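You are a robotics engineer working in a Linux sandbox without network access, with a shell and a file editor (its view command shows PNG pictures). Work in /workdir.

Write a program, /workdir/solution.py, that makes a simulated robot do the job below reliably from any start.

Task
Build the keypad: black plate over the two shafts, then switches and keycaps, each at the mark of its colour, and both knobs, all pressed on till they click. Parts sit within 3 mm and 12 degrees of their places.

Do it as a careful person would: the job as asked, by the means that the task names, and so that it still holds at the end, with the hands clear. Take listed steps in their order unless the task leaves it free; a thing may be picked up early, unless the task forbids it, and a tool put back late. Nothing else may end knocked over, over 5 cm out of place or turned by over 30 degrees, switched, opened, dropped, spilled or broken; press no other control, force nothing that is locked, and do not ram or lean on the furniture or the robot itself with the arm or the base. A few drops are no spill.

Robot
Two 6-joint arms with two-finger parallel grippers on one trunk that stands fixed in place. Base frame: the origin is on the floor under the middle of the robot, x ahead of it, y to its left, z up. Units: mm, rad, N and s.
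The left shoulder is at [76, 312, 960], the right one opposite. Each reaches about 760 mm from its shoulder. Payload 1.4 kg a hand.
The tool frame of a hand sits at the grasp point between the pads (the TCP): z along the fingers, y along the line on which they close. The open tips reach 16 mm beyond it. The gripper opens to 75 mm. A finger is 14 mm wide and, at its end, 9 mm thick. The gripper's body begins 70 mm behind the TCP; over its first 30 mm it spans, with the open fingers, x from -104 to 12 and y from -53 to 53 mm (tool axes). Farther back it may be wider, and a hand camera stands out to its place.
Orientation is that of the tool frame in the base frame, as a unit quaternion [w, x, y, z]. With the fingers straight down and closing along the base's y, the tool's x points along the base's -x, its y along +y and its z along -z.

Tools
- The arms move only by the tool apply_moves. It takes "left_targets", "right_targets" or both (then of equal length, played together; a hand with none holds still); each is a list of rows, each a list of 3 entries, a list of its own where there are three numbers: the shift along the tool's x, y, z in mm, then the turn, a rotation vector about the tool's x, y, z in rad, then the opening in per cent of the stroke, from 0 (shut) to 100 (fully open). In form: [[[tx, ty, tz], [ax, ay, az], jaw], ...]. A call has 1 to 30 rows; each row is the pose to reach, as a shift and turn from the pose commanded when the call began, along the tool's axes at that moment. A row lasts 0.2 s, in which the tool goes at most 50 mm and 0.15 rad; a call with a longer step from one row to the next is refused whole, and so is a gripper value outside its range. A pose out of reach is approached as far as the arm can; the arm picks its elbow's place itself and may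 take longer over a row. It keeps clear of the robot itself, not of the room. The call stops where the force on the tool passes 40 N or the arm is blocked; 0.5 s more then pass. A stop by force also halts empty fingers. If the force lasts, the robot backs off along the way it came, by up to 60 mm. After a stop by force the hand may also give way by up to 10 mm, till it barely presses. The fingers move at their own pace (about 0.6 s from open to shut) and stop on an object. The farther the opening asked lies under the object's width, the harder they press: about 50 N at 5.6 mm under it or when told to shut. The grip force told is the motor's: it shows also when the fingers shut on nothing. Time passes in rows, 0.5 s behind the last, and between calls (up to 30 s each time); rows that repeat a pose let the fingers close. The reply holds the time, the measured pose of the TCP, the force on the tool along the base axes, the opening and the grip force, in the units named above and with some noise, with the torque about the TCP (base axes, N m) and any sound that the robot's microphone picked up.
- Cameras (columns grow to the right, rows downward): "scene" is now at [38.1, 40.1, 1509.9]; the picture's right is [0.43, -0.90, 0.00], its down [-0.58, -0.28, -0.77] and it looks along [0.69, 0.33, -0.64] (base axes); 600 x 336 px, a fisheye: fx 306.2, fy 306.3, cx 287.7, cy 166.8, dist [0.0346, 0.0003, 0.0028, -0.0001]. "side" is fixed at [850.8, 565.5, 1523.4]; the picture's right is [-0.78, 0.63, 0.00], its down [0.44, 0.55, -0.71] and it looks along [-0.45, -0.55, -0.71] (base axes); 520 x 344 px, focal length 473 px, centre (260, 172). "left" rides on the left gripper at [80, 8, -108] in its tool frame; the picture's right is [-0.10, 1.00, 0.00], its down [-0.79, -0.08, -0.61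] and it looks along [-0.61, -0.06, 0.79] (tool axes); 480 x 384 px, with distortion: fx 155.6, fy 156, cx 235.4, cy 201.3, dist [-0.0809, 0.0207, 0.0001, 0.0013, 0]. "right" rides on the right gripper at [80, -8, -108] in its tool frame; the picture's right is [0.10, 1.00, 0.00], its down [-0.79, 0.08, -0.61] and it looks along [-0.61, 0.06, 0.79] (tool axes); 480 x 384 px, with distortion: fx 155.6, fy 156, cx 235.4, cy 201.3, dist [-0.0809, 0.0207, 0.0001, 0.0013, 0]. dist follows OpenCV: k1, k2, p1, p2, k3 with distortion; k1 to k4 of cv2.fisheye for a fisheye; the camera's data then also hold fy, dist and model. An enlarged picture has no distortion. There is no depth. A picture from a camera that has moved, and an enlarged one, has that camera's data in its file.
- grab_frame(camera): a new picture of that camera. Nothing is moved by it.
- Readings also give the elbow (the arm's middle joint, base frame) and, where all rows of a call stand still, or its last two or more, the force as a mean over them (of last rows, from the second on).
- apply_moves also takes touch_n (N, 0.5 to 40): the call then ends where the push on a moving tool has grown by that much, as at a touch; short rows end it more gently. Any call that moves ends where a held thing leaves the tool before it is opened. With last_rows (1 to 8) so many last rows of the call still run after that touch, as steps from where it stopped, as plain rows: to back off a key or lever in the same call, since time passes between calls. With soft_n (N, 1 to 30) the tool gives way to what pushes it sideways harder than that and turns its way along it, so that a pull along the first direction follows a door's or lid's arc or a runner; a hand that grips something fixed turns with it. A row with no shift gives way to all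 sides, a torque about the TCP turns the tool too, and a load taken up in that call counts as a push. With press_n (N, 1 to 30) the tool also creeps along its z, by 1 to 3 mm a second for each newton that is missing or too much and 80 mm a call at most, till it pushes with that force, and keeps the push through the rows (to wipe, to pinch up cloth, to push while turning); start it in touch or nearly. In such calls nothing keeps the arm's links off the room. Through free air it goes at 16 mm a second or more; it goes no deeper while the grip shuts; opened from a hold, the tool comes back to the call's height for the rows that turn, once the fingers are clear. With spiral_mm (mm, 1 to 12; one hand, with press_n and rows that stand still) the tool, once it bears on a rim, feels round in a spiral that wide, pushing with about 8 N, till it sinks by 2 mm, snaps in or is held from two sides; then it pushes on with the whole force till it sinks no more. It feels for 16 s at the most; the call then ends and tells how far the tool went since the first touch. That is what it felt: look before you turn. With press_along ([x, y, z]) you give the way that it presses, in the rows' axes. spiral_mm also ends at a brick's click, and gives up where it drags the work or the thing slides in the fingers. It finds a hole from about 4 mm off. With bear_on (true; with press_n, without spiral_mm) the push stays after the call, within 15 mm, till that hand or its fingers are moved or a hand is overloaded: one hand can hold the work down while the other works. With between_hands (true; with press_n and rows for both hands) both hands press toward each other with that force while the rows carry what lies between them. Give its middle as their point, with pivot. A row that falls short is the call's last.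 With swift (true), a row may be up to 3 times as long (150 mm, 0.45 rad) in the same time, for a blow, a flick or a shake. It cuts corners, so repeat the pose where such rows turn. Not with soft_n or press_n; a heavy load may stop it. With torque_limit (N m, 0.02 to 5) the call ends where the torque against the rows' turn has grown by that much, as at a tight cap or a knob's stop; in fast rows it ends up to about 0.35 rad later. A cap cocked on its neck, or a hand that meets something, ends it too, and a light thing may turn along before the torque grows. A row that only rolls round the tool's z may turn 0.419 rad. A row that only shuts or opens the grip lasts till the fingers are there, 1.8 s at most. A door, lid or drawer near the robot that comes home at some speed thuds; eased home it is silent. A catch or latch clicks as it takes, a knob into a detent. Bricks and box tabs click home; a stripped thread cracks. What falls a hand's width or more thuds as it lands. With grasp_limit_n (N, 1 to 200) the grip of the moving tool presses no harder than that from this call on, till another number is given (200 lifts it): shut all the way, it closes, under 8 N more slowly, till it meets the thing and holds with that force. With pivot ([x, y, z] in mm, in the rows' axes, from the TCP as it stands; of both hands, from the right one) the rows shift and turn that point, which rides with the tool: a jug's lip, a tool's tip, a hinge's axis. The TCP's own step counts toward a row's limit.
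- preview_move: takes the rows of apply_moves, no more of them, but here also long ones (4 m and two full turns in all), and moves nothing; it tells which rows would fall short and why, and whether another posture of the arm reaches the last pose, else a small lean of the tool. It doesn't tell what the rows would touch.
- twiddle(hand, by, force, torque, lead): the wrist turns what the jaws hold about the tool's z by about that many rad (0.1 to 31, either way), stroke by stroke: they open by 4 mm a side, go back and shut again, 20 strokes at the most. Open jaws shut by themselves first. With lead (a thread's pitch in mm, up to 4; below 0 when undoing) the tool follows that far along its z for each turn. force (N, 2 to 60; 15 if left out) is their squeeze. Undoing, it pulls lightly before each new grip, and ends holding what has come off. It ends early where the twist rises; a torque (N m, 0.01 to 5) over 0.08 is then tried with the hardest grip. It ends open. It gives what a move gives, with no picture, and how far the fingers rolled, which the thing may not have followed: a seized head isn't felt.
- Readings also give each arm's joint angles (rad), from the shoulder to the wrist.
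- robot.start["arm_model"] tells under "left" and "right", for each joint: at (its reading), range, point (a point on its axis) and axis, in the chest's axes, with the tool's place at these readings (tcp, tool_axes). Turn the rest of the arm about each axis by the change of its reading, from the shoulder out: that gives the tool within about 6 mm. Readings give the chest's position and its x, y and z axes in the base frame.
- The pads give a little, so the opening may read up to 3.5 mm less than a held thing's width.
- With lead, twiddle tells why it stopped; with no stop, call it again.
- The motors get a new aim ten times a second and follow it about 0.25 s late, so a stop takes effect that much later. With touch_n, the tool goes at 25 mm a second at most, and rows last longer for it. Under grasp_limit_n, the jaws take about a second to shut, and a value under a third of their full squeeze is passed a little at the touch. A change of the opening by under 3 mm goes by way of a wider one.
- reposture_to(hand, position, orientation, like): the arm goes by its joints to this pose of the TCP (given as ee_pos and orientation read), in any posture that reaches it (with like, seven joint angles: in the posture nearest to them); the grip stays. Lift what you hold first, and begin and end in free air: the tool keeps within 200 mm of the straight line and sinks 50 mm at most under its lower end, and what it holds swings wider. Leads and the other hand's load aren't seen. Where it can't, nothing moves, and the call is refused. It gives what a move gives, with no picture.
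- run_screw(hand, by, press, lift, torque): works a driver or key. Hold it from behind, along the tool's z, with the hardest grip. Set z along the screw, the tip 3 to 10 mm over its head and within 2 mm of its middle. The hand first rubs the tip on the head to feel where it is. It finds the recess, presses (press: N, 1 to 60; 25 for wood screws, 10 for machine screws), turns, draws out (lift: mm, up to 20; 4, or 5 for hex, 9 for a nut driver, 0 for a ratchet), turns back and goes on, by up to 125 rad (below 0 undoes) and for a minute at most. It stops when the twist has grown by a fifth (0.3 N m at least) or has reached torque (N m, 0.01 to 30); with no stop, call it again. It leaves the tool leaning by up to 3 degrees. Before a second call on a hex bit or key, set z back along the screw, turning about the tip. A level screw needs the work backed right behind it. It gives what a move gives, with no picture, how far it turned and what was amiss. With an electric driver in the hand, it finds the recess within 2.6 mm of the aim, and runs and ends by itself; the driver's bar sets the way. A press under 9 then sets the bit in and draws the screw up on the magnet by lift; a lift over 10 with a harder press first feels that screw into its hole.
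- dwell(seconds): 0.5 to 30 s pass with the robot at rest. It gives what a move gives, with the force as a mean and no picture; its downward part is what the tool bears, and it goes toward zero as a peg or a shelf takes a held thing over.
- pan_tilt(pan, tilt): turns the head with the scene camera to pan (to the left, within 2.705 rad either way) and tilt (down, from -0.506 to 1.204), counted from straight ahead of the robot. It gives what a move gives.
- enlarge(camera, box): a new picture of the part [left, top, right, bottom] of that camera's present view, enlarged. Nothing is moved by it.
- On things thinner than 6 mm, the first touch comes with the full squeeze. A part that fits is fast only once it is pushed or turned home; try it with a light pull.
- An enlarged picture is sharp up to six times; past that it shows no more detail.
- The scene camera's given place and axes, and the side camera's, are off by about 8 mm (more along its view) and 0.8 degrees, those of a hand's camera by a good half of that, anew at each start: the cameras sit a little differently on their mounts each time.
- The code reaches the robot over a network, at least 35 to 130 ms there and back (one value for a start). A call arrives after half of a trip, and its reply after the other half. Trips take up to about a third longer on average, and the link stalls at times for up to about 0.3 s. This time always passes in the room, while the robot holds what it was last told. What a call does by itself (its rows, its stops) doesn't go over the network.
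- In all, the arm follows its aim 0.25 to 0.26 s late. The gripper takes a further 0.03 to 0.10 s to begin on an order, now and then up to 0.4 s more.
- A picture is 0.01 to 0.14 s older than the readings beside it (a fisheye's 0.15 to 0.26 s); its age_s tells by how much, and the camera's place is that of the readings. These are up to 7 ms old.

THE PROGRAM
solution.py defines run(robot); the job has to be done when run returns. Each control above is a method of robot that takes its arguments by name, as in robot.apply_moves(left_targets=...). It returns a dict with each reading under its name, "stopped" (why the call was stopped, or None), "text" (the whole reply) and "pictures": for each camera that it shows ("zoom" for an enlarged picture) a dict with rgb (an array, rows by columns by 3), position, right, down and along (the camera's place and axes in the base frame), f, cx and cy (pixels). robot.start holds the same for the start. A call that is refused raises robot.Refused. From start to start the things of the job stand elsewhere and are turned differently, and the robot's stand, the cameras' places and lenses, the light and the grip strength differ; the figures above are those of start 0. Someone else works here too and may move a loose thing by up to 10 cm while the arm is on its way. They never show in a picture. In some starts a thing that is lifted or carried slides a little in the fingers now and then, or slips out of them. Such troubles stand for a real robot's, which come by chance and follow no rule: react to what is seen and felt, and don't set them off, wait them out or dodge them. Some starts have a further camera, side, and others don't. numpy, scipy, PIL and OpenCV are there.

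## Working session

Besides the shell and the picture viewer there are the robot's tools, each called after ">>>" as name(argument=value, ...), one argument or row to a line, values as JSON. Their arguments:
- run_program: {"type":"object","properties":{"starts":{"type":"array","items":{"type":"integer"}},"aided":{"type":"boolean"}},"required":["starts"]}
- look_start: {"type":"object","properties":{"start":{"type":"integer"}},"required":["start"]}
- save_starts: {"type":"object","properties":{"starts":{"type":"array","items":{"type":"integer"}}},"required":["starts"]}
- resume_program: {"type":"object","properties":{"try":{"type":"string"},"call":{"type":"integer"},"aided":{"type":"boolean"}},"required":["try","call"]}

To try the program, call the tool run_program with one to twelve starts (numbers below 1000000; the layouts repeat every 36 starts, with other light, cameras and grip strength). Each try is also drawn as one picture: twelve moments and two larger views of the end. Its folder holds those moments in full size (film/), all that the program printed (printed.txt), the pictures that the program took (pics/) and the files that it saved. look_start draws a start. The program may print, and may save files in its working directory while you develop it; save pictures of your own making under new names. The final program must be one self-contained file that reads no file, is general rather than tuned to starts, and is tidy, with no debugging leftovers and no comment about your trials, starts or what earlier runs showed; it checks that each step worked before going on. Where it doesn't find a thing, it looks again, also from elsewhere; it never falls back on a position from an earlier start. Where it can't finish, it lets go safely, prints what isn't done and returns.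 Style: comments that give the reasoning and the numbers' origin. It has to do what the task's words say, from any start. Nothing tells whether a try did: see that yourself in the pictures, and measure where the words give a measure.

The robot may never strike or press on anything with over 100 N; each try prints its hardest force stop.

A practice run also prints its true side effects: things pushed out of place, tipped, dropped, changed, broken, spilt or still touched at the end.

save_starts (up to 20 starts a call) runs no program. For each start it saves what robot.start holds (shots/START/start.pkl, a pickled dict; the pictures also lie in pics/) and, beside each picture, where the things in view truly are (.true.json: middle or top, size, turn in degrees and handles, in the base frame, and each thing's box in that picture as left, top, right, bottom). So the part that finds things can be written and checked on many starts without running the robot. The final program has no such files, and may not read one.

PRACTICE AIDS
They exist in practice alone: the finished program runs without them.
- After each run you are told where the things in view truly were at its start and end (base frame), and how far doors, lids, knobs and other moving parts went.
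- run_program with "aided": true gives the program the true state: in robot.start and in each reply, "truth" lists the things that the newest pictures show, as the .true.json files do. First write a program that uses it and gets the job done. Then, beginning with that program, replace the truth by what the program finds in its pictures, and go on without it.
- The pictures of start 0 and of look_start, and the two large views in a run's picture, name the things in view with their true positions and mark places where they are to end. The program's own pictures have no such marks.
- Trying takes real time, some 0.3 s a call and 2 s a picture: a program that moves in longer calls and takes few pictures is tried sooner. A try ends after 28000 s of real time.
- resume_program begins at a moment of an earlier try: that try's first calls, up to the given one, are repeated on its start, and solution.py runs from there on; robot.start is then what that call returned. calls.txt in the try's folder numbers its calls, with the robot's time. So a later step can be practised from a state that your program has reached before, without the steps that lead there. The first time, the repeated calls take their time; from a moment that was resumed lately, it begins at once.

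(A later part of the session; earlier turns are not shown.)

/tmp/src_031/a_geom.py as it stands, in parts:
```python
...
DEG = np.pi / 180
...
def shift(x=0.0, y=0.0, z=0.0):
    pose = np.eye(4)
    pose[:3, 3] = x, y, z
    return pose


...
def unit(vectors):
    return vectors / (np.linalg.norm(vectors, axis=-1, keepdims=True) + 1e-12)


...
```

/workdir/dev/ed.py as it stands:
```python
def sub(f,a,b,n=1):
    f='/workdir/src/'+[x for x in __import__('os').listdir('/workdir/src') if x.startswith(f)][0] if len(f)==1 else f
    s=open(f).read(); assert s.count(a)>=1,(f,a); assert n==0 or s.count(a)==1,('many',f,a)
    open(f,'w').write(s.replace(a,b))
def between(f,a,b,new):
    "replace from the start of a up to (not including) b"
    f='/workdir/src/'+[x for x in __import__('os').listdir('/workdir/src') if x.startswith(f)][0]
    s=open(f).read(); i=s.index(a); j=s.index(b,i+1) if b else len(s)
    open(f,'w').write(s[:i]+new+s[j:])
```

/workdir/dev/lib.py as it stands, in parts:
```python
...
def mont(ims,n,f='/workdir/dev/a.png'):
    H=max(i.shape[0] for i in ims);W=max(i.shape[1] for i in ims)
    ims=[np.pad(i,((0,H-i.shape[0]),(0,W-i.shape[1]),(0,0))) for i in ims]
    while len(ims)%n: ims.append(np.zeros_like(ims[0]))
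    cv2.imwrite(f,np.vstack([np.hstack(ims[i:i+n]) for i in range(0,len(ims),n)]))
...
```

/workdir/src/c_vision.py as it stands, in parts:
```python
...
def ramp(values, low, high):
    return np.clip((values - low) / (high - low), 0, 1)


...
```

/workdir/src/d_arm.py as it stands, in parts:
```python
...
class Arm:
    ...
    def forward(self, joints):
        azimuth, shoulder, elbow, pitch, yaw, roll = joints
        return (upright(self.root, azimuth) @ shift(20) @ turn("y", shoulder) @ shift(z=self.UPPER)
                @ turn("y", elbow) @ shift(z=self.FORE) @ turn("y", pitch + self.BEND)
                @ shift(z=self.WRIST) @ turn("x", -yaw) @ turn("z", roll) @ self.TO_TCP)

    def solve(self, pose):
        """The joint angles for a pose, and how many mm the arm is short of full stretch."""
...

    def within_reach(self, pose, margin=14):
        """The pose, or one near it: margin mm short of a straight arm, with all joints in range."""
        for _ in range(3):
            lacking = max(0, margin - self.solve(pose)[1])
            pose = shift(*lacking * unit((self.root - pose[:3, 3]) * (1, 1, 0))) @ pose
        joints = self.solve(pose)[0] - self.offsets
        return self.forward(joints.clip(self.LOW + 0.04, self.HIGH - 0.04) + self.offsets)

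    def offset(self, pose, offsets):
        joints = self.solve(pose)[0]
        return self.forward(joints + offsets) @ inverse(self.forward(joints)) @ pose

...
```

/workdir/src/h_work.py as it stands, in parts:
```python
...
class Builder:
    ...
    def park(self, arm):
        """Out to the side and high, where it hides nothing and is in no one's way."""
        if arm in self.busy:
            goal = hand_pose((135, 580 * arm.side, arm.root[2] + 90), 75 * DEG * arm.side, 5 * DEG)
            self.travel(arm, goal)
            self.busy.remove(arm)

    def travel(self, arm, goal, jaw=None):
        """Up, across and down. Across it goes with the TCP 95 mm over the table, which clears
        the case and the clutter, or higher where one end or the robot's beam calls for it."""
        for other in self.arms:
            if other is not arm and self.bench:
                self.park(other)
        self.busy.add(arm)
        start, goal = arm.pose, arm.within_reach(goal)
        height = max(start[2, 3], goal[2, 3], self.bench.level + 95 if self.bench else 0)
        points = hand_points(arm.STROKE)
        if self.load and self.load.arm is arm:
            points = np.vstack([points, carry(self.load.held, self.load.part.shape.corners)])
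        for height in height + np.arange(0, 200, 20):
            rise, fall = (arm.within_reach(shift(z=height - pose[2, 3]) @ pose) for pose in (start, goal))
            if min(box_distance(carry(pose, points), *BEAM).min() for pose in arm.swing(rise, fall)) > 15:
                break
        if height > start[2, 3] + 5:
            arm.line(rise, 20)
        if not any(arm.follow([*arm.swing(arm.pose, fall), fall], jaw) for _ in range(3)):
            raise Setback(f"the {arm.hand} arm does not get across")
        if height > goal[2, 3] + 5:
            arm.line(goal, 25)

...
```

```bash
cd /workdir && for s in 122 124 126; do echo == $s; grep -n -B32 "SETBACK the fingers" runs/031_start$s/log.txt | grep -v "^[0-9]*-part" | cut -c1-170; done
```

```text
== 122
217-  call right 13 at [ 504.03  -78.26 1056.11] F [-3.2 -1.2 -3.1] 19.2 t=312.9      miss [-0.34  0.32  7.79] [ 0.26 -1.15 -0.07]
218-  call right 27 at [ 139.07 -580.99 1050.23] F [ 0.2  0.7 -2.3] 19.2 t=319.6      miss [ 4.3  -0.93  1.67] [ 0.54 -0.01 -0.62]
219-  call left 28 at [ 627.31  144.38 1054.03] F [-10.6   2.6  -6.6] 29.0 t=327.1      miss [-1.7   2.58  1.92] [-0.3   0.04 -0.17]
220-  call left 10 at [696.79 122.08 848.84] F [0.2 0.6 1.2] 29.0 t=329.7      miss [ 0.15 -0.14  1.33] [-0.06  0.24 -0.03]
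221-spot yellow switch [704.22 120.14 759.2 ] [ -0.33  -0.82 178.56] off [0.56 0.32 0.5 ] [np.float64(0.89)] 57
222-  call left 6 at [699.35 119.43 805.96] F [-14.6   3.6   1.1] 29.0 t=332.9      miss [ 2.04 -3.46  1.05] [ 0.16 -0.58  0.09]
224-  take error [  3.17  -3.81 -23.29]
225-  call left 2 at [698.51 124.12 799.21] F [-6.3  0.7  0.8] 29.0 t=334.2      miss [ 0.97 -0.39  1.13] [ 0.19 -0.1  -0.14]
227-  take error [  0.33  -1.1  -17.39]
228-  call left 5 at [698.44 125.98 780.63] F [-3.8  0.7  1.1] 29.0 t=336.1      miss [-0.    1.04 -2.15] [0.17 0.05 0.15]
230-  take error [-2.94  1.7   1.3 ]
231-  call left 2 at [700.48 126.73 780.  ] F [ 9.4 -2.4 -2.3] 29.0 t=337.4      miss [ 0.34  3.43 -2.15] [-0.11  0.11 -0.04]
233-  take error [-1.12  5.07  2.88]
234-  call left 3 at [699.1  121.67 779.5 ] F [-1.4  0.2 -1. ] 29.0 t=338.9      miss [-0.75  0.56 -3.85] [-0.21  0.05 -0.2 ]
236-  take error [-0.66 -0.31  2.95]
237-  call left 4 at [697.62 121.45 783.56] F [-1.1  0.1 -0.5] 29.0 t=340.6      miss [-1.88 -0.04 -9.71] [-0.24  0.78 -0.32]
238-  call left 2 at [699.38 120.63 786.3 ] F [-2.4 -0.3 -0.6] 29.0 t=341.6      miss [-0.31 -0.8   3.09] [0.31 0.22 0.23]
240-  take error [-0.08 -3.53 -3.94]
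241-  call left 3 at [701.91 122.11 786.52] F [ 1.7 -1.7 -0.7] 29.0 t=343.1      miss [ 1.4  -1.51  3.28] [ 0.05 -0.71  0.01]
243-  take error [ 1.94 -2.32 -4.09]
244-  call left 3 at [701.32 124.51 782.86] F [ 0.7 -0.4 -0.3] 29.0 t=344.7      miss [ 0.52  0.02 -0.29] [ 0.12 -0.3   0.05]
246-  take error [-0.56  0.22 -1.04]
247-  call left 4 at [703.61 123.79 786.69] F [-1.9  0.5  0.8] 0.1 t=346.6 
248-  call left 4 at [702.36 124.49 784.63] F [ 2.9 -0.8 -0.1] 29.0 t=348.1 
249:SETBACK the fingers missed the yellow switch
== 124
268-  CHECK yellow switch [0.27 0.09 0.21] [0.09 0.1  0.03] 1.0 False 0 T[511, -108, 788]t0
269-plan green switch right 32.92 3.22 seat 2.31 [14.   0.  -2.5] [  0.   0. 180.] -4.71 0.0
270-  call right 3 at [ 507.32 -109.35  857.48] F [-0.4 -0.5 -1.2] 19.3 t=328.0      miss [-1.68 -0.59  1.41] [-0.    0.05 -0.08]
271-  call right 9 at [558.95  39.71 863.49] F [-6.  -5.2 -0.9] 24.1 t=330.6      miss [ 4.7  -1.09  7.56] [-0.32 -0.53  0.52]
272-  call right 2 at [554.93  42.28 849.64] F [2.8 1.8 1.4] 24.1 t=331.6      miss [-0.51  0.77 -0.64] [ 0.17 -0.01 -0.1 ]
273-spot green switch [562.05  46.14 762.98] [0.19 0.58 8.65] off [0.61 3.01 2.97] [np.float64(0.96)] 73
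274-  call right 5 at [557.41  45.37 811.91] F [1.  1.  1.2] 24.1 t=333.6      miss [ 0.01 -0.07  1.7 ] [ 0.09 -0.05 -0.1 ]
276-  take error [  0.51   0.21 -24.09]
277-  call right 6 at [557.41  44.61 788.57] F [-7.5 -6.5  0.7] 24.1 t=335.8      miss [ 0.21 -0.68  0.75] [0.28 0.17 0.03]
279-  take error [-0.42  0.28 -1.16]
280-  call right 2 at [555.37  43.98 780.57] F [0.4 0.4 0.3] 24.1 t=337.2      miss [-2.24 -1.52 -7.03] [-0.04  0.27 -0.15]
282-  take error [-3.24  0.22  7.32]
283-  call right 3 at [559.14  46.64 791.55] F [-4.2 -1.3  0.2] 24.1 t=338.8      miss [0.42 2.63 3.37] [-0.65 -0.23 -0.05]
285-  take error [ 1.35  2.71 -3.57]
286-  call right 3 at [556.28  43.42 792.03] F [-1.3 -0.3 -1.8] 24.1 t=340.4      miss [-2.13 -0.08 -5.99] [0.07 0.78 0.05]
287-  call right 2 at [558.1   43.64 791.25] F [ 1.2  1.4 -0.4] 24.1 t=341.4      miss [-0.36  0.09  3.32] [ 0.06  0.17 -0.1 ]
289-  take error [-0.45  0.42 -3.28]
290-  call right 2 at [559.69  42.95 786.67] F [10.2  9.3 -1.3] 24.1 t=343.0      miss [ 0.84 -0.27 -1.22] [-0.06 -0.32  0.19]
292-  take error [ 0.54 -0.21  2.17]
293-  call right 2 at [560.92  43.68 792.75] F [-12.4  -9.1   0.2] 24.1 t=344.5      miss [1.93 0.39 4.43] [-0.23 -0.33  0.12]
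295-  take error [ 3.06  0.89 -5.18]
296-  call right 3 at [557.77  42.62 785.45] F [1.8 2.6 0. ] 24.1 t=346.1      miss [-0.6  -0.05 -2.56] [ 0.02  0.06 -0.21]
298-  take error [-0.74 -1.18  2.56]
299:SETBACK the fingers do not get round the green switch
== 126
99-  CHECK plate [-0.19 -0.26  0.  ] [-0.39 -0.19 -0.01] 0.82 False 0 T[496, -130, 782]t0
100-plan relay red switch right 45.94 1.79 direct 9.42
101-  call right 3 at [ 497.17 -128.81  858.52] F [-6.7 -2.4 -2.4] 0.0 t=120.0      miss [0.52 0.63 2.38] [ 0.03 -0.26 -0.03]
102-  call right 11 at [639.81 -39.92 866.09] F [-0.5  0.2  0.5] 24.1 t=122.9      miss [0.68 1.13 9.95] [ 0.51 -0.3  -0.34]
103-  call right 2 at [639.48 -40.83 850.99] F [0.1 1.4 0.7] 24.1 t=123.9      miss [0.36 0.22 2.03] [0.21 0.05 0.  ]
104-spot red switch [640.62 -36.34 762.17] [ 0.02 -0.03 52.91] off [-2.54 -0.52  2.36] [np.float64(0.98)] 27
105-  call right 6 at [636.31 -43.03 806.81] F [-1.3 -0.6  0.4] 24.1 t=126.1      miss [-0.29 -1.38 -1.52] [-0.07 -0.22  0.05]
107-  take error [ -0.73  -0.68 -20.87]
108-  call right 6 at [635.46 -42.74 785.43] F [0.4 0.8 0.6] 24.1 t=128.1      miss [-0.87 -1.19 -0.75] [-0.11 -0.11  0.03]
110-  take error [-2.41 -0.52  0.24]
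111-  call right 2 at [636.18 -41.51 784.75] F [-0.6 -1.1  0.6] 24.1 t=129.4      miss [-0.6  -1.01 -1.21] [-0.38  0.03  0.16]
113-  take error [-2.26 -2.47  0.91]
114-  call right 2 at [635.07 -39.19 780.97] F [ 8.4  1.3 -0.6] 24.1 t=130.7      miss [-1.06 -1.26 -5.28] [-0.05  0.13  0.07]
116-  take error [-0.36  0.05  5.92]
117-  call right 5 at [635.   -37.95 792.17] F [ 0.3 -0.2 -0.2] 24.1 t=132.5      miss [-0.71  0.79 -4.52] [-0.18  0.3  -0.07]
118-  call right 3 at [635.27 -38.16 790.59] F [ 3.7  0.7 -0.3] 24.1 t=133.7      miss [-0.43  0.59  3.89] [ 0.15 -0.28  0.08]
120-  take error [ 1.06  0.99 -3.89]
121-  call right 2 at [636.87 -36.33 793.33] F [ 3.6  2.6 -0.5] 24.1 t=134.9      miss [1.19 2.92 6.55] [ 0.58 -0.5   0.09]
123-  take error [ 4.1   3.06 -6.99]
124-  call right 3 at [637.28 -43.44 783.33] F [5.7 1.2 0.3] 24.1 t=136.4      miss [ 0.03 -2.03 -3.36] [-0.18 -0.02  0.02]
126-  take error [-1.57 -1.6   3.15]
127-  call right 2 at [634.68 -43.42 779.03] F [ 3.7  1.  -0.1] 24.1 t=137.7      miss [-2.29 -2.37 -7.2 ] [-0.49  0.47  0.  ]
129-  take error [-3.   -1.06  7.22]
130:SETBACK the fingers do not get round the red switch
```

```bash
cd /workdir && grep -E "^clock|^left_joint|^left_ee_pos|out of reach" runs/031_start118/texts.txt | awk '/^clock/{t=$2} t>280 && t<335' | cut -c1-200 | paste - - - | cut -c1-250 | head -30; sed -n 228,233p runs/031_start118/log.txt | cut -c1-200;  sed -n 253,256p runs/031_start118/log.txt | cut -c1-200
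```

```text
clock: 282.5	left_ee_pos: [314.2, -157.6, 862.1]	left_joint angles: [0.869, 0.934, 0.0, 1.052, 0.998, 0.686, -1.567]
clock: 283.8	left_ee_pos: [312.2, -157.4, 821.6]	left_joint angles: [0.871, 0.972, 0.0, 1.15, 0.857, 0.681, -1.569]
clock: 285.4	left_ee_pos: [310.4, -157.1, 793.1]	left_joint angles: [0.871, 1.037, 0.0, 1.145, 0.826, 0.668, -1.58]
clock: 287.0	left_ee_pos: [312.1, -158.6, 787.1]	left_joint angles: [0.869, 1.045, 0.0, 1.154, 0.796, 0.668, -1.578]
clock: 288.4	left_ee_pos: [311.7, -159.0, 786.7]	left_joint angles: [0.869, 1.047, 0.0, 1.155, 0.792, 0.665, -1.576]
clock: 289.8	left_ee_pos: [311.3, -159.3, 786.6]	left_joint angles: [0.869, 1.049, 0.0, 1.157, 0.787, 0.66, -1.574]
clock: 291.2	left_ee_pos: [311.1, -159.8, 786.2]	left_joint angles: [0.869, 1.049, 0.0, 1.159, 0.782, 0.654, -1.573]
clock: 292.6	left_ee_pos: [310.8, -160.8, 787.5]	left_joint angles: [0.869, 1.047, 0.0, 1.162, 0.775, 0.646, -1.569]
clock: 294.2	left_ee_pos: [310.3, -160.0, 786.2]	left_joint angles: [0.867, 1.052, 0.0, 1.154, 0.789, 0.646, -1.58]
clock: 295.8	left_ee_pos: [308.5, -158.3, 813.9]	left_joint angles: [0.869, 1.009, 0.0, 1.124, 0.878, 0.646, -1.581]
clock: 301.7	left_ee_pos: [313.9, -143.6, 1075.5]	left_joint angles: [0.843, 0.684, 0.0, 0.703, 1.356, 0.651, -1.625]
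clock: 305.9	left_ee_pos: [441.7, -11.8, 1071.7]	left_joint angles: [0.518, 0.634, 0.0, 0.733, 1.374, 0.817, -1.426]
left hand out of reach, approached as far as the arm can: row 10 (row 10: joint 4 at its end (1 is at the shoulder); short by 10.0 mm and 0.017 rad)	clock: 309.1	left_ee_pos: [470.3, 62.4, 1067.7]
left_joint angles: [0.375, 0.583, 0.0, 0.796, 1.391, 0.895, -1.332]	left hand out of reach, approached as far as the arm can: row 6 (row 6: joint 4 at its end (1 is at the shoulder); short by 19.0 mm and 0.052 rad)	clock: 312.5
left_ee_pos: [488.1, 178.6, 1060.7]	left_joint angles: [0.154, 0.513, 0.0, 0.89, 1.412, 1.009, -1.19]	left hand out of reach, approached as far as the arm can: row 8 (row 8: joint 4 at its end (1 is at the shoulder); short by 24.0 mm and 0.07 rad)
clock: 316.5	left_ee_pos: [477.1, 309.3, 1058.8]	left_joint angles: [-0.112, 0.45, 0.0, 0.962, 1.435, 1.127, -1.026]
left hand out of reach, approached as far as the arm can: row 8 (row 8: joint 4 at its end (1 is at the shoulder); short by 12.0 mm and 0.052 rad)	clock: 319.4	left_ee_pos: [427.2, 419.2, 1059.6]
left_joint angles: [-0.372, 0.377, 0.0, 1.047, 1.456, 1.241, -0.846]	left hand out of reach, approached as far as the arm can: row 8 (row 8: joint 4 at its end (1 is at the shoulder); short by 26.0 mm and 0.105 rad)	clock: 322.9
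left_ee_pos: [219.7, 580.8, 1062.1]	left_joint angles: [-1.038, 0.22, 0.0, 1.23, 1.487, 1.496, -0.41]	left hand out of reach, approached as far as the arm can: row 13 (row 13: joint 4 at its end (1 is at the shoulder); short by 24.0 mm and 0.122 rad)
clock: 325.2	left_ee_pos: [107.1, 592.3, 1063.7]	left_joint angles: [-1.382, 0.141, 0.0, 1.321, 1.492, 1.587, -0.131]
clock: 326.2	left_ee_pos: [107.3, 583.9, 1052.9]	left_joint angles: [-1.381, 0.129, 0.0, 1.379, 1.484, 1.581, -0.127]
part yellow switch [687.01  38.35 761.83] [  0.23  -0.27 -51.13] moved [-0.36 -4.05  1.06] [ 0.31 -0.14  2.23] 0.88 59 
  take error [-0.38  1.1   0.55]
  call left 4 at [682.99  45.96 784.05] F [ 2.5 -0.1  0.1] 14.3 t=274.7 
held0 [12.24  0.03 20.39] [   0.08 -128.21    0.16]
  call left 5 at [683.23  45.5  855.44] F [ 7.3 -2.2  0.2] 14.3 t=277.8      miss [ 0.23 -0.48 -1.16] [-0.14 -0.04  0.07]
  call left 19 at [ 319.76 -132.48  856.59] F [ 2.5 -2.3 -0.8] 14.3 t=282.5      miss [ 2.67 -1.11  0.16] [-0.34  0.69  0.08]
  call left 8 at [ 130.84  578.62 1062.43] F [ 0.4  1.5 -0.1] 24.2 t=325.2      miss [-4.25 -1.43  2.37] [-0.9   0.14 -0.04]
  call left 2 at [ 130.94  570.14 1052.57] F [-0.1  0.9  0.8] 24.2 t=326.2      miss [-4.07 -9.95  0.3 ] [-0.32  2.27 -0.19]
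found knob [ 434.35 -232.73  761.57] [-0.08 -0.01  6.36] 1.0
found knob [ 444.11 -287.08  761.37] [-0.01  0.03 89.96] 1.0
```

```bash
cd /workdir && python3 - <<'E'
exec(open('dev/ed.py').read())
between('d','    def within_reach(','    def offset(','''    def within_reach(self, pose, margin=14, room=0.04):
        """The pose, or one near it: margin mm short of a straight arm, with all joints room short of their ends."""
        for _ in range(3):
            lacking = max(0, margin - self.solve(pose)[1])
            pose = shift(*lacking * unit((self.root - pose[:3, 3]) * (1, 1, 0))) @ pose
        joints = self.solve(pose)[0] - self.offsets
        kept = joints.clip(self.LOW + room, self.HIGH - room)
        kept[2] = min(joints[2], kept[2])
        return self.forward(kept + self.offsets)

    def over(self, pose, lift):
        """A pose about this much higher. On a long way the command strays from the reading by up to
        0.13 rad, so the higher it is, the farther it keeps from the joints' ends."""
        return self.within_reach(shift(z=lift) @ pose, room=0.04 + 0.1 * ramp(lift, 20, 120))

''')
sub('h','''(arm.within_reach(shift(z=height - pose[2, 3]) @ pose) for pose in (start, goal))''','''(arm.over(pose, height - pose[2, 3]) for pose in (start, goal))''')
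sub('h','75 * DEG * arm.side, 5 * DEG)','75 * DEG * arm.side, 15 * DEG)')
E
grep -l "left the tool" runs/*/printed.txt; grep -c "slid?" runs/0[23]*/log.txt | grep -v ":0"; grep -n -B7 -A2 "left the tool" runs/031_start127/log.txt runs/*_start61/log.txt | grep -v "found\|part " | cut -d/ -f2- | cut -c1-250 | head -70
```

```text
runs/018_start6/printed.txt
runs/021_start0/printed.txt
runs/029_start61/printed.txt
runs/031_start127/printed.txt
runs/021_start0/log.txt:2
runs/021_start34/log.txt:1
runs/021_start6/log.txt:7
runs/023_start24/log.txt:1
runs/029_start47/log.txt:3
runs/030_start48/log.txt:1
runs/031_start116/log.txt:1
runs/031_start121/log.txt:1
runs/031_start124/log.txt:1
runs/031_start127/log.txt:1
runs/031_start134/log.txt:2
031_start127/log.txt-53-  take error [ -1.99  -1.39 -21.45]
031_start127/log.txt-54-  call right 6 at [448.16  34.43 791.1 ] F [ 0.  -0.9  1.4] 45.0 t=80.5      miss [ 0.52 -0.06  0.23] [ 0.03  0.16 -0.02]
031_start127/log.txt-56-  take error [-0.31 -1.32  0.07]
031_start127/log.txt-57-  call right 4 at [447.96  34.64 790.89] F [2.7 2.3 1. ] 34.8 t=82.6 
031_start127/log.txt-58-held0 [ 3.53 -0.   17.37] [  -0.01 -158.09   -0.06]
031_start127/log.txt:59:  call right 5 at [446.44  32.69 845.55] F [-3.  -3.  -0.6] 0.1 t=84.4 {'stopped': 'stopped in row 5 (right hand): the held thing left the tool; the commanded pose is now the measured one', 'stopped in row 5 (right hand)': 'th
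031_start127/log.txt:60:SETBACK the right arm stopped: stopped in row 5 (right hand): the held thing left the tool; the commanded pose is now the measured one
031_start127/log.txt-61-  call right 12 at [ 404.55   -5.83 1052.25] F [-3.6 -3.3 -3.1] 0.1 t=88.2      miss [ 0.6  -1.85  2.14] [ 0.07 -0.48 -0.07]
031_start127/log.txt-62-  call right 28 at [ 137.53 -587.75 1051.42] F [ 0.6 -2.1  0.7] 0.1 t=95.3      miss [ 0.75 -0.29  1.27] [ 0.21 -0.23 -0.26]
--
031_start127/log.txt-256-  take error [ 1.7  -3.75  7.51]
031_start127/log.txt-257-  call left 3 at [712.87  83.39 783.8 ] F [ 1.5 -1.1 -1.5] 29.3 t=319.3      miss [ 0.17 -0.19  0.37] [0.11 0.01 0.01]
031_start127/log.txt-259-  take error [-0.22  0.28  0.2 ]
031_start127/log.txt-260-  call left 4 at [712.99  83.08 785.09] F [ 6.1 -1.3 -0.2] 14.0 t=321.2 
031_start127/log.txt-261-held0 [14.75  0.01 21.58] [ -21.98 -124.21   11.36]
031_start127/log.txt-262-  call left 5 at [704.83  86.34 853.64] F [ 1.2 -1.  -0.8] 14.0 t=323.9      miss [ 0.4   0.43 -1.81] [-0.13  0.16 -0.1 ]
031_start127/log.txt:263:  call left 14 at [414.83 -52.91 857.76] F [-1.5  2.7  1.2] 0.1 t=327.4 {'stopped': 'stopped in row 14 (left hand): the held thing left the tool; the commanded pose is now the measured one', 'stopped in row 14 (left hand)': '
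031_start127/log.txt:264:SETBACK the left arm stopped: stopped in row 14 (left hand): the held thing left the tool; the commanded pose is now the measured one
031_start127/log.txt-265-  call left 11 at [ 416.29  -53.06 1045.84] F [ 0.5  0.6 -1.4] 0.1 t=331.1      miss [ 1.5  -0.21 -6.33] [0.06 0.59 0.42]
031_start127/log.txt-266-  call left 30 at [ 148.35  589.48 1052.75] F [1.8 1.5 0.9] 0.1 t=338.6      miss [ 0.46 -0.35  0.7 ] [ 0.15  0.09 -0.21]
--
029_start61/log.txt-48-  take error [ -0.24   1.38 -25.31]
029_start61/log.txt-49-  call left 7 at [426.34  96.92 791.15] F [ 0.2 -0.3  1.8] 45.0 t=70.7      miss [ 0.66  0.16 -0.79] [-0.43  0.08 -0.02]
029_start61/log.txt-51-  take error [-0.91  1.7   0.05]
029_start61/log.txt-52-  call left 4 at [426.16  97.64 790.49] F [ 0.6 -0.8  1.2] 34.5 t=72.6 
029_start61/log.txt-53-held0 [ 2.65 -0.02 17.34] [  -0.08 -152.09   -0.34]
029_start61/log.txt-54-  call left 5 at [423.06  99.38 850.52] F [-0.8 -0.3 -1.4] 34.5 t=74.2      miss [-3.19  1.76 -8.01] [ 0.99  0.37 -0.42]
029_start61/log.txt:55:  call left 6 at [546.91  56.61 869.42] F [ 2.5 -1.4  0.7] 0.0 t=76.1 {'stopped': 'stopped in row 6 (left hand): the held thing left the tool; the commanded pose is now the measured one', 'stopped in row 6 (left hand)': 'the he
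029_start61/log.txt:56:SETBACK the left arm stopped: stopped in row 6 (left hand): the held thing left the tool; the commanded pose is now the measured one
029_start61/log.txt-57-  call left 11 at [ 478.67   91.72 1043.39] F [-0.4 -0.5 -1.2] 0.0 t=79.5      miss [-0.17 -0.45 -9.15] [ 1.41  1.14 -0.67]
029_start61/log.txt-58-  call left 30 at [ 152.84  607.16 1045.26] F [2.5 7.6 4.7] 0.0 t=87.0      miss [ 1.73  2.12 -3.79] [1.41 0.08 0.29]
```

```bash
cd /workdir && python3 - <<'E'
exec(open('dev/ed.py').read())
sub('d','''        kept = joints.clip(self.LOW + room, self.HIGH - room)
        kept[2] = min(joints[2], kept[2])
        return self.forward(kept + self.offsets)
''','''        return self.forward(joints.clip(self.LOW + room, self.HIGH - room) + self.offsets)
''')
E
for d in 018_start6 021_start0; do f=runs/$d/log.txt; [ -f $f ] || f=runs/$d/printed.txt; grep -B5 "left the tool" $f | cut -c1-200 | head -14; done; grep -h "slid?" runs/029_start47/log.txt runs/031*/log.txt runs/030*/log.txt | cut -c1-120; grep -n -B12 "SETBACK.*lost from" runs/031_start{116,124,138}/log.txt runs/030_start48/log.txt | grep -E "part|spot|SETB" | cut -d/ -f2- | cut -c1-200
```

```text
  bias [10.85  0.93]
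  call right 6 at [508.67  -8.36 833.77] F [ 1.2  0.3 -1.1] 19.8 t=1003.8      miss [-1.82  0.96 -1.69] [-0.34 -0.03 -0.1 ]
part knob [510.51  -0.36 806.27] [-4.69  7.07 68.47] moved [ 0.21  0.13 -0.59] [-0.21  7.98  0.05] 0.6 248
part knob [510.97  -0.05 806.35] [-5.69  9.75 68.31] moved [ 0.65 -0.15 -0.54] [ 0.49 10.55 -0.  ] 0.82 249
case [500.59  69.43 778.68] [ -0.09   0.11 -81.77] 0.93 250
  call right 3 at [511.63  -5.91 832.61] F [-2.2 -1.1  0. ] 0.1 t=1005.9 {'stopped': 'stopped in row 3 (right hand): the held thing left the tool; the commanded pose is now the measured one', 'stopped
SETBACK knob the right arm stopped: stopped in row 3 (right hand): the held thing left the tool; the commanded pose is now the measured one
case [588.4  132.21 779.72] [ -0.12  -0.13 -87.78] 0.92 161 
  call left 4 at [586.05  88.24 839.95] F [ 3.1 -2.   0.1] 16.4 t=549.2      miss [ 0.82 -1.92  7.31] [ 0.19 -0.8   0.12]
part blue keycap [592.91  88.96 819.5 ] [-0.62 -0.24  2.94] moved [ 1.72  0.57 -0.42] [-0.38  0.59  0.9 ] 0.56 162 
  slid? [ 6.44 -0.55 -3.09] [-0.03 -1.36  0.28] 0.79
case [588.45 132.87 779.39] [ -0.15  -0.16 -87.77] 0.9 163 
  call left 5 at [581.11  88.46 833.24] F [ 1.1 -0.9 -0.2] 0.2 t=552.0 {'stopped': 'stopped in row 4 (left hand): the held thing left the tool; the commanded pose is now the measured one', 'stopped in
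SETBACK the left arm stopped: stopped in row 4 (left hand): the held thing left the tool; the commanded pose is now the measured one
  slid? [ 4.13  0.38 -3.07] [-0.41  2.25  0.57] 0.42
  slid? [-3.62 -0.04  1.84] [-0.6   7.25  0.18] 0.91
  slid? [8.   1.38 0.05] [-0.42 -3.22  0.02] 0.89
  slid? [ 0.13  0.01 -0.1 ] [0.01 0.12 0.01] 0.94
  slid? [-0.    0.01  0.06] [ 0.41 -0.19  0.01] 0.86
  slid? [ 1.75  0.01 -0.74] [-0.16 -1.14 -0.77] 0.89
  slid? [-12.71  -0.02   0.39] [-2.69 -1.52 -0.13] 0.84
  slid? [-4.31  0.2  -3.62] [-0.07  4.18  0.04] 0.97
  slid? [-5.44  0.19 -2.93] [-0.14  0.8  -0.01] 0.73
  slid? [-2.49  0.61 -1.83] [-0.23  2.95 -0.01] 0.81
031_start116/log.txt-156-spot red switch [518.52  47.98 758.52] [  0.56  -0.1  146.84] off [ 0.72  2.85 -1.78] [np.float64(0.92)] 45
031_start116/log.txt-158-part red switch [517.21  46.4  758.64] [  0.05  -0.   -36.4 ] moved [-0.24 -2.04  0.11] [ 0.05  0.01 -3.23] 0.05 46 
031_start116/log.txt:159:SETBACK the red switch was lost from sight
031_start124/log.txt-314-spot green switch [561.42  45.18 759.99] [0.15 0.61 8.87] off [ 0.12  2.06 -0.15] [np.float64(0.94)] 83
031_start124/log.txt-316-part green switch [561.48  44.43 759.93] [0.01 0.   9.22] moved [-0.06 -0.75 -0.06] [ 0.01 -0.    0.35] 0.0 84 
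031_start124/log.txt:317:SETBACK the green switch was lost from sight
031_start138/log.txt-366-spot blue switch [583.45  88.87 760.23] [  0.66  -0.25 132.98] off [-0.89  2.    1.36] [np.float64(0.91)] 97
031_start138/log.txt-368-part blue switch [583.73  88.43 759.29] [  0.07   0.49 -46.96] moved [ 0.51 -0.1  -0.94] [-0.13  0.47  0.06] 0.98 98 
031_start138/log.txt-371-part blue switch [583.18  86.06 759.01] [  0.2    0.44 -46.77] moved [ 1.87 -2.11 -1.21] [0.   0.47 0.25] 0.87 99 
031_start138/log.txt-374-part blue switch [574.44  99.15 769.11] [  0.    -0.06 -31.9 ] moved [-13.67   0.42   8.88] [ 0.03 -0.05 15.13] 0.28 100 
031_start138/log.txt:375:SETBACK the blue switch was lost from sight
030_start48/log.txt-225-part red switch [522.91 -33.83 780.36] [  -0.61   -0.14 -143.29] moved [ 0.35 -0.34 -0.68] [ 0.06 -0.45  0.37] 1.0 58 
030_start48/log.txt-232-spot yellow switch [544.13  99.04 762.52] [  0.23  -0.45 159.63] off [-3.26 -1.53  1.12] [np.float64(0.87)] 59
030_start48/log.txt-234-part yellow switch [543.84  99.17 762.11] [  0.    -0.01 -20.74] moved [-0.32  0.03 -0.41] [ 0.   -0.01 -0.38] 0.01 60 
030_start48/log.txt:235:SETBACK the yellow switch was lost from sight
```

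```bash
cd /workdir && grep -n -B36 "SETBACK the fingers" runs/031_start127/log.txt | grep -v "^[0-9]*-part" | cut -c1-200 | tail -26; grep -E "^clock|^left_joint" runs/031_start127/texts.txt | paste - - | awk '$2>240 && $2<262' | cut -c1-120
```

```text
204-  call left 5 at [563.44  -3.13 836.05] F [10.6 -6.2  0. ] 18.7 t=261.3      miss [-0.59  0.72 -3.12] [-0.14  0.15 -0.23]
205-case [541.84 -38.68 781.82] [   0.29   -0.13 -128.64] 1.0 50 
207-  CHECK red switch [ 0.02 -0.24 -0.43] [-0.68  0.08 -0.17] 0.94 False 0 T[566, -9, 788]t0
208-plan relay yellow switch left 51.85 5.43 direct 14.72
209-  call left 3 at [563.3   -3.13 854.53] F [-0.8  0.2 -1.5] 18.7 t=264.4      miss [-0.02 -0.28 -0.9 ] [ 0.13 -0.12  0.01]
210-  call left 7 at [701.32  78.71 865.08] F [-5.   1.   0.2] 24.0 t=266.5      miss [-2.38 -0.67  9.64] [ 0.16 -0.19  0.31]
211-  call left 2 at [704.87  77.66 848.26] F [-6.2  1.7  1.2] 24.0 t=267.4      miss [ 0.19 -1.39  0.6 ] [-0.1  -0.34 -0.19]
212-spot yellow switch [722.13  78.46 760.02] [  0.44  -0.4  164.32] off [0.15 4.75 0.74] [np.float64(0.92)] 52
213-  call left 6 at [716.05  81.12 804.66] F [-15.1   5.4   2.5] 24.0 t=269.6      miss [ 1.92  0.42 -0.72] [-0.25  0.15 -0.67]
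215-  take error [  1.58   1.73 -21.34]
216-  call left 6 at [715.5   80.08 786.47] F [ 5.7 -2.4  2. ] 24.0 t=271.7      miss [0.82 0.23 3.47] [-0.08 -0.34  0.06]
217-  take error [ 0.76  0.44 -3.46]
218-  call left 2 at [715.2   79.78 786.06] F [-2.1  0.8  1.7] 24.0 t=272.7      miss [ 0.52 -0.07  3.07] [ 0.08 -0.25  0.1 ]
219-  take error [ 0.56  0.07 -3.06]
220-  call left 2 at [716.01  79.77 785.75] F [-5.8  1.3  2.5] 24.0 t=273.7      miss [ 1.32 -0.07  2.77] [ 0.23 -0.25  0.15]
221-  take error [ 1.34  0.28 -2.74]
222-  call left 3 at [713.58  80.49 785.09] F [-12.    4.2   1.3] 24.0 t=275.0      miss [-0.99  0.6  -7.93] [0.11 0.31 0.03]
223-  call left 2 at [714.3   79.29 784.89] F [-5.2  2.   0.9] 24.0 t=275.9      miss [-0.38 -0.57  1.87] [0.18 0.42 0.12]
224-  take error [-0.18 -0.66 -1.88]
225-  call left 2 at [714.7   79.49 786.07] F [ 3.2 -0.5  1.4] 24.0 t=276.9      miss [ 0.02 -0.37  3.07] [ 0.07 -0.2   0.09]
226-  take error [ 0.15 -0.35 -3.06]
227-  call left 2 at [714.9   79.98 785.97] F [ 1.6 -0.9  2.6] 24.0 t=277.9      miss [0.22 0.13 2.97] [ 0.02 -0.2  -0.01]
228-  take error [ 0.21  0.18 -2.96]
229-  call left 2 at [715.79  79.99 786.08] F [ 2.9 -0.6  1.4] 24.0 t=279.0      miss [1.12 0.13 3.07] [-0.22 -0.08 -0.02]
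230-  take error [ 1.07  0.42 -3.07]
231:SETBACK the fingers do not get round the yellow switch
clock: 241.3	left_joint angles: [0.531, 0.995, 0.0, 0.995, 0.546, 1.461, -0.113]
clock: 243.9	left_joint angles: [0.536, 1.079, 0.0, 0.89, 0.618, 1.468, -0.117]
clock: 245.3	left_joint angles: [0.538, 1.094, 0.0, 0.862, 0.646, 1.475, -0.113]
clock: 246.9	left_joint angles: [0.536, 1.094, 0.0, 0.866, 0.649, 1.475, -0.11]
clock: 248.3	left_joint angles: [0.532, 1.068, 0.0, 0.916, 0.6, 1.477, -0.106]
clock: 251.5	left_joint angles: [0.534, 1.089, 0.0, 0.895, 0.606, 1.477, -0.106]
clock: 256.2	left_joint angles: [0.531, 1.077, 0.0, 0.942, 0.562, 1.471, -0.112]
clock: 258.0	left_joint angles: [0.532, 1.077, 0.0, 0.941, 0.564, 1.471, -0.117]
clock: 259.6	left_joint angles: [0.531, 1.077, 0.0, 0.941, 0.564, 1.468, -0.117]
clock: 261.3	left_joint angles: [0.529, 1.042, 0.0, 0.88, 0.663, 1.468, -0.115]
```

```bash
cd /workdir && grep -n -A45 "spot green switch" runs/031_start121/log.txt | head -48 | cut -c1-230
```

```text
389:spot green switch [152.67 440.18 760.41] [ -0.    -0.09 126.56] off [ 0.94  0.22 -1.22] [np.float64(1.0)] 93
390-  allowed? [155.02 443.74 785.76] every row is in reach
391-  call left 8 at [153.34 443.96 871.03] F [-0.6  1.3  0.2] 28.5 t=511.6 {'left hand out of reach, approached as far as the arm can': "row 1 (row 1: the arm would meet the robot's body; short by 9.0 mm and 0.0 rad)"}     miss [
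392-part green switch [152.81 440.18 759.87] [ 0.01 -0.03 36.68] moved [ 0.11 -0.08 -0.53] [-0.   -0.03  0.12] 1.0 94 
393-  take error [ -1.32   2.48 -85.24]
394-  call left 19 at [153.24 443.96 871.03] F [-0.3 -0.5  1.3] 28.5 t=515.0 {'left hand out of reach, approached as far as the arm can': "row 1 (row 1: the arm would meet the robot's body; short by 4.0 mm and 0.0 rad)"}     miss 
395-part green switch [152.75 440.18 759.87] [ 0.01 -0.06 36.57] moved [ 0.07 -0.05 -0.54] [-0.01 -0.05  0.  ] 1.0 95 
396-  take error [ -1.4    2.53 -85.14]
397-  call left 19 at [153.24 443.86 870.93] F [-0.2 -0.5  1.3] 28.5 t=519.0 {'left hand out of reach, approached as far as the arm can': "row 1 (row 1: the arm would meet the robot's body; short by 5.0 mm and 0.0 rad)"}     miss 
398-part green switch [152.75 440.12 760.21] [ 0.03 -0.01 36.48] moved [ 0.03 -0.09 -0.19] [ 0.02 -0.02 -0.08] 1.0 96 
399-  take error [ -1.47   2.51 -84.78]
400-  call left 18 at [153.14 443.76 870.93] F [ 0.4 -0.4  1.1] 28.5 t=522.5 {'left hand out of reach, approached as far as the arm can': "row 1 (row 1: the arm would meet the robot's body; short by 5.0 mm and 0.0 rad)"}     miss 
401-part green switch [152.77 440.15 760.11] [ 0.02 -0.01 36.61] moved [ 0.07 -0.08 -0.3 ] [ 0.01 -0.01  0.05] 1.0 97 
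402-  take error [ -1.55   2.51 -84.78]
403-  call left 16 at [153.14 443.66 870.83] F [ 0.2 -0.5  0.4] 28.5 t=526.0 {'left hand out of reach, approached as far as the arm can': "row 1 (row 1: the arm would meet the robot's body; short by 5.0 mm and 0.0 rad)"}     miss 
404-  call left 19 at [153.14 443.66 870.83] F [-0.1 -0.8  0.5] 28.5 t=527.9 {'left hand out of reach, approached as far as the arm can': "row 1 (row 1: the arm would meet the robot's body; short by 5.0 mm and 0.0 rad)"}     miss 
405-part green switch [152.8  440.18 760.3 ] [ 0.01 -0.01 36.64] moved [ 0.11 -0.08 -0.1 ] [ 0.01 -0.02  0.08] 1.0 98 
406-  take error [ -1.65   2.51 -84.58]
407-  call left 18 at [153.03 443.56 870.82] F [-0.6  0.4  0.6] 28.5 t=533.2 {'left hand out of reach, approached as far as the arm can': "row 1 (row 1: the arm would meet the robot's body; short by 5.0 mm and 0.0 rad)"}     miss 
408-part green switch [152.8  440.14 760.53] [ 0.03  0.01 36.65] moved [ 0.09 -0.11  0.12] [ 0.03 -0.    0.09] 1.0 99 
409-  take error [ -1.74   2.49 -84.35]
410-  call left 18 at [153.03 443.56 870.72] F [-0.4 -0.5  0.6] 28.5 t=536.5 {'left hand out of reach, approached as far as the arm can': "row 1 (row 1: the arm would meet the robot's body; short by 5.0 mm and 0.0 rad)"}     miss 
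411-part green switch [152.74 440.17 760.39] [ 0.02  0.02 36.7 ] moved [ 0.05 -0.05 -0.01] [0.02 0.01 0.14] 1.0 100 
412-  take error [ -1.81   2.5  -84.48]
413-  call left 18 at [152.93 443.36 870.72] F [-0.1  0.   1. ] 28.5 t=540.0 {'left hand out of reach, approached as far as the arm can': "row 1 (row 1: the arm would meet the robot's body; short by 5.0 mm and 0.0 rad)"}     miss 
414-part green switch [152.77 440.21 760.27] [ 0.03 -0.01 36.52] moved [ 0.1  -0.04 -0.13] [ 0.03 -0.02 -0.04] 1.0 101 
415-  take error [ -1.89   2.53 -84.6 ]
416-SETBACK the fingers do not get round the green switch
417-  call left 10 at [203.16 524.37 995.74] F [-0.4 -1.5 -0.5] 28.5 t=545.5      miss [-0.38  1.61 -4.14] [-0.04  0.41 -0.6 ]
418-  call left 5 at [ 136.07  593.75 1050.12] F [-0.9 -4.2 -3.9] 28.5 t=548.3      miss [-2.87 -0.63  1.09] [-0.01  0.2  -0.09]
419-found blue keycap [343.04 203.05 760.07] [ -0.64  -0.55 165.89] 1.0
420-found knob [246.53 114.78 759.93] [-0.06 -0.01  6.56] 1.0
421-found knob [383.31 260.83 760.77] [ 0.01 -0.07 -4.37] 1.0
422-found blue switch [208.26 537.28 759.84] [-0.2   0.11 30.47] 0.95
423-found yellow keycap [285.83 234.92 758.32] [-0.09 -0.69 70.16] 0.85
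424-found green keycap [197.48 243.82 758.98] [ 0.03 -0.61 79.53] 0.83
425-found red keycap [287.98 160.35 761.29] [ 0.06 -0.17 29.71] 0.75
426-map 102
427-  call left 15 at [ 388.85  557.05 1029.84] F [-7.8 -4.2 -4.9] 75.1 t=573.5      miss [ 1.43 -2.18  4.55] [-0.39 -0.64 -0.7 ]
428-  call left 8 at [291.33 502.31 921.59] F [0.  0.2 1.2] 75.1 t=576.5      miss [1.33 2.31 1.57] [-0.16 -0.26  0.5 ]
429-found green switch [151.44 440.6  761.98] [ 0.12 -0.19 36.85] 0.81
430-  allowed? [151.38 440.52 785.98] left hand would fall short: row 4 (row 4: the arm would meet the robot's body; short by 5.0 mm and 0.0 rad; no clear posture reaches the last pose from here; it does with the tool turned by [-
431-  allowed? [152.44 441.32 786.95] every row is in reach
432-  allowed? [152.1  441.63 786.96] every row is in reach
433-plan relay green switch left -9.78 22.84 direct 33.15
434-  call left 13 at [150.59 442.63 922.1 ] F [1.1 1.3 0.3] 28.4 t=589.6      miss [-1.52  0.99  1.18] [-0.92  0.54  0.3 ]
--
458:spot green switch [152.91 440.14 760.52] [  0.02  -0.04 126.56] off [ 0.7   0.41 -1.41] [np.float64(1.0)] 106
```

```bash
cd /workdir && ls runs/021_start0 | grep -v fit_; grep -n -A14 "left the tool" runs/021_start0/log.txt | cut -c1-150 | head -30; grep -n -A10 "left the tool" runs/018_start6/printed.txt | cut -c1-150 | head -24; grep -n -A22 "SETBACK the left arm stopped" runs/029_start61/log.txt | grep -E "map|found plate|SETB"; ls runs/029_start61/pics/*zoom.png | tr '\n' ' ' | cut -c1-1500 | sed 's/runs.029_start61.pics.//g'
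```

```text
calls.txt
film.png
log.txt
press.pkl
printed.txt
solution.py
texts.txt
views.pkl
580:  call left 5 at [581.11  88.46 833.24] F [ 1.1 -0.9 -0.2] 0.2 t=552.0 {'stopped': 'stopped in row 4 (left hand): the held thing left the tool; th
581:SETBACK the left arm stopped: stopped in row 4 (left hand): the held thing left the tool; the commanded pose is now the measured one
582-  call left 13 at [ 496.37  122.1  1052.95] F [-4.4  1.8 -2.4] 0.2 t=555.5      miss [-0.39 -0.6   3.52] [ 0.3  -0.11 -0.19]
583-  call left 25 at [ 135.68  587.96 1050.8 ] F [0.8 1.9 1.7] 0.2 t=561.4      miss [-1.06  1.52  1.37] [-0.28 -0.42 -0.06]
584-found knob [489.44 -62.09 759.04] [ 0.04 -0.11 36.57] 1.0
585-found knob [600.1  -11.53 758.95] [-0.01 -0.11 -2.27] 1.0
586-found blue keycap [636.97 114.59 758.86] [ 0.06 -0.54 64.09] 0.74
587-map 164
588-plan blue keycap left 28.0 11.3 seat 6.88 [42.   0.  14.5] [ 0.  0. 90.]
589-  call left 24 at [ 516.32  153.51 1050.12] F [-2.1  1.3 -1.4] 26.8 t=575.0      miss [-0.54 -0.04 -0.7 ] [-0.14  0.18 -0.3 ]
590-  call left 11 at [616.52 121.3  847.06] F [-13.    4.4  -1.5] 26.8 t=577.8      miss [ 0.98 -0.62  4.84] [-0.28 -0.48  0.14]
591-spot blue keycap [637.1  112.61 758.18] [ -0.94   0.38 150.82] off [ 0.13 -1.99 -0.67] [np.float64(0.65)] 165
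592-plan blue keycap left 33.0 12.15 seat 8.82 [42.   0.  14.5] [ 0.  0. 90.]
593-  call left 2 at [615.96 121.09 851.27] F [-4.2  1.3 -1.8] 26.8 t=582.9      miss [ 1.09 -0.64 -2.7 ] [0.08 0.12 0.12]
594-  call left 3 at [630.21 113.07 854.12] F [-9.9  2.6  0.6] 26.8 t=584.3      miss [-0.68 -2.54  0.13] [-0.06  0.29 -0.08]
595-  call left 2 at [633.87 113.86 846.85] F [ 1.3 -0.6  1. ] 26.8 t=585.3      miss [ 0.83 -1.03  5.47] [ 0.1  -0.24  0.05]
7:knob - the right arm stopped: stopped in row 3 (right hand): the held thing left the tool; the commanded pose is now the measured one
8-knob - the knob was lost from sight
9-knob - the knob was lost from sight
10-not done: ['blue keycap', 'knob']
56:SETBACK the left arm stopped: stopped in row 6 (left hand): the held thing left the tool; the commanded pose is now the measured one
70-found plate [550.21  54.47 795.46] [-2.4  -1.13 99.63] 0.64
71-map 12
78-SETBACK the plate is not where it was seen
008_zoom.png 009_zoom.png 010_zoom.png 011_zoom.png 012_zoom.png 013_zoom.png 017_zoom.png 018_zoom.png 022_zoom.png 025_zoom.png 029_zoom.png 033_zoom.png 037_zoom.png 041_zoom.png 043_zoom.png 046_zoom.png 056_zoom.png 057_zoom.png 058_zoom.png 059_zoom.png 060_zoom.png 061_zoom.png 066_zoom.png 067_zoom.png 074_zoom.png 075_zoom.png 076_zoom.png 077_zoom.png 078_zoom.png 079_zoom.png 083_zoom.png 087_zoom.png 094_zoom.png 098_zoom.png 104_zoom.png 108_zoom.png 114_zoom.png 118_zoom.png 122_zoom.png 123_zoom.png 124_zoom.png 125_zoom.png 126_zoom
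```

```bash
cd /workdir && ls runs/021_start0/fit_16[5-9].jpg runs/021_start0/fit_17[0-2].jpg; python3 - <<'E'
exec(open('/workdir/dev/lib.py').read())
ims=[cv2.resize(cv2.imread(f'runs/021_start0/fit_{n}.jpg'),(400,400)) for n in (165,166,167)]
ims+=[cv2.resize(cv2.imread(f'runs/029_start61/pics/{n}_zoom.png'),(400,400)) for n in ('057','066','067')]
ims+=[cv2.resize(cv2.imread(f'runs/031_start127/fit_0{n}.jpg'),(400,400)) for n in (63,74,75)]
mont(ims,3)
E
```

```text
runs/021_start0/fit_165.jpg
runs/021_start0/fit_166.jpg
runs/021_start0/fit_167.jpg
runs/021_start0/fit_168.jpg
runs/021_start0/fit_169.jpg
runs/021_start0/fit_170.jpg
runs/021_start0/fit_171.jpg
runs/021_start0/fit_172.jpg
```

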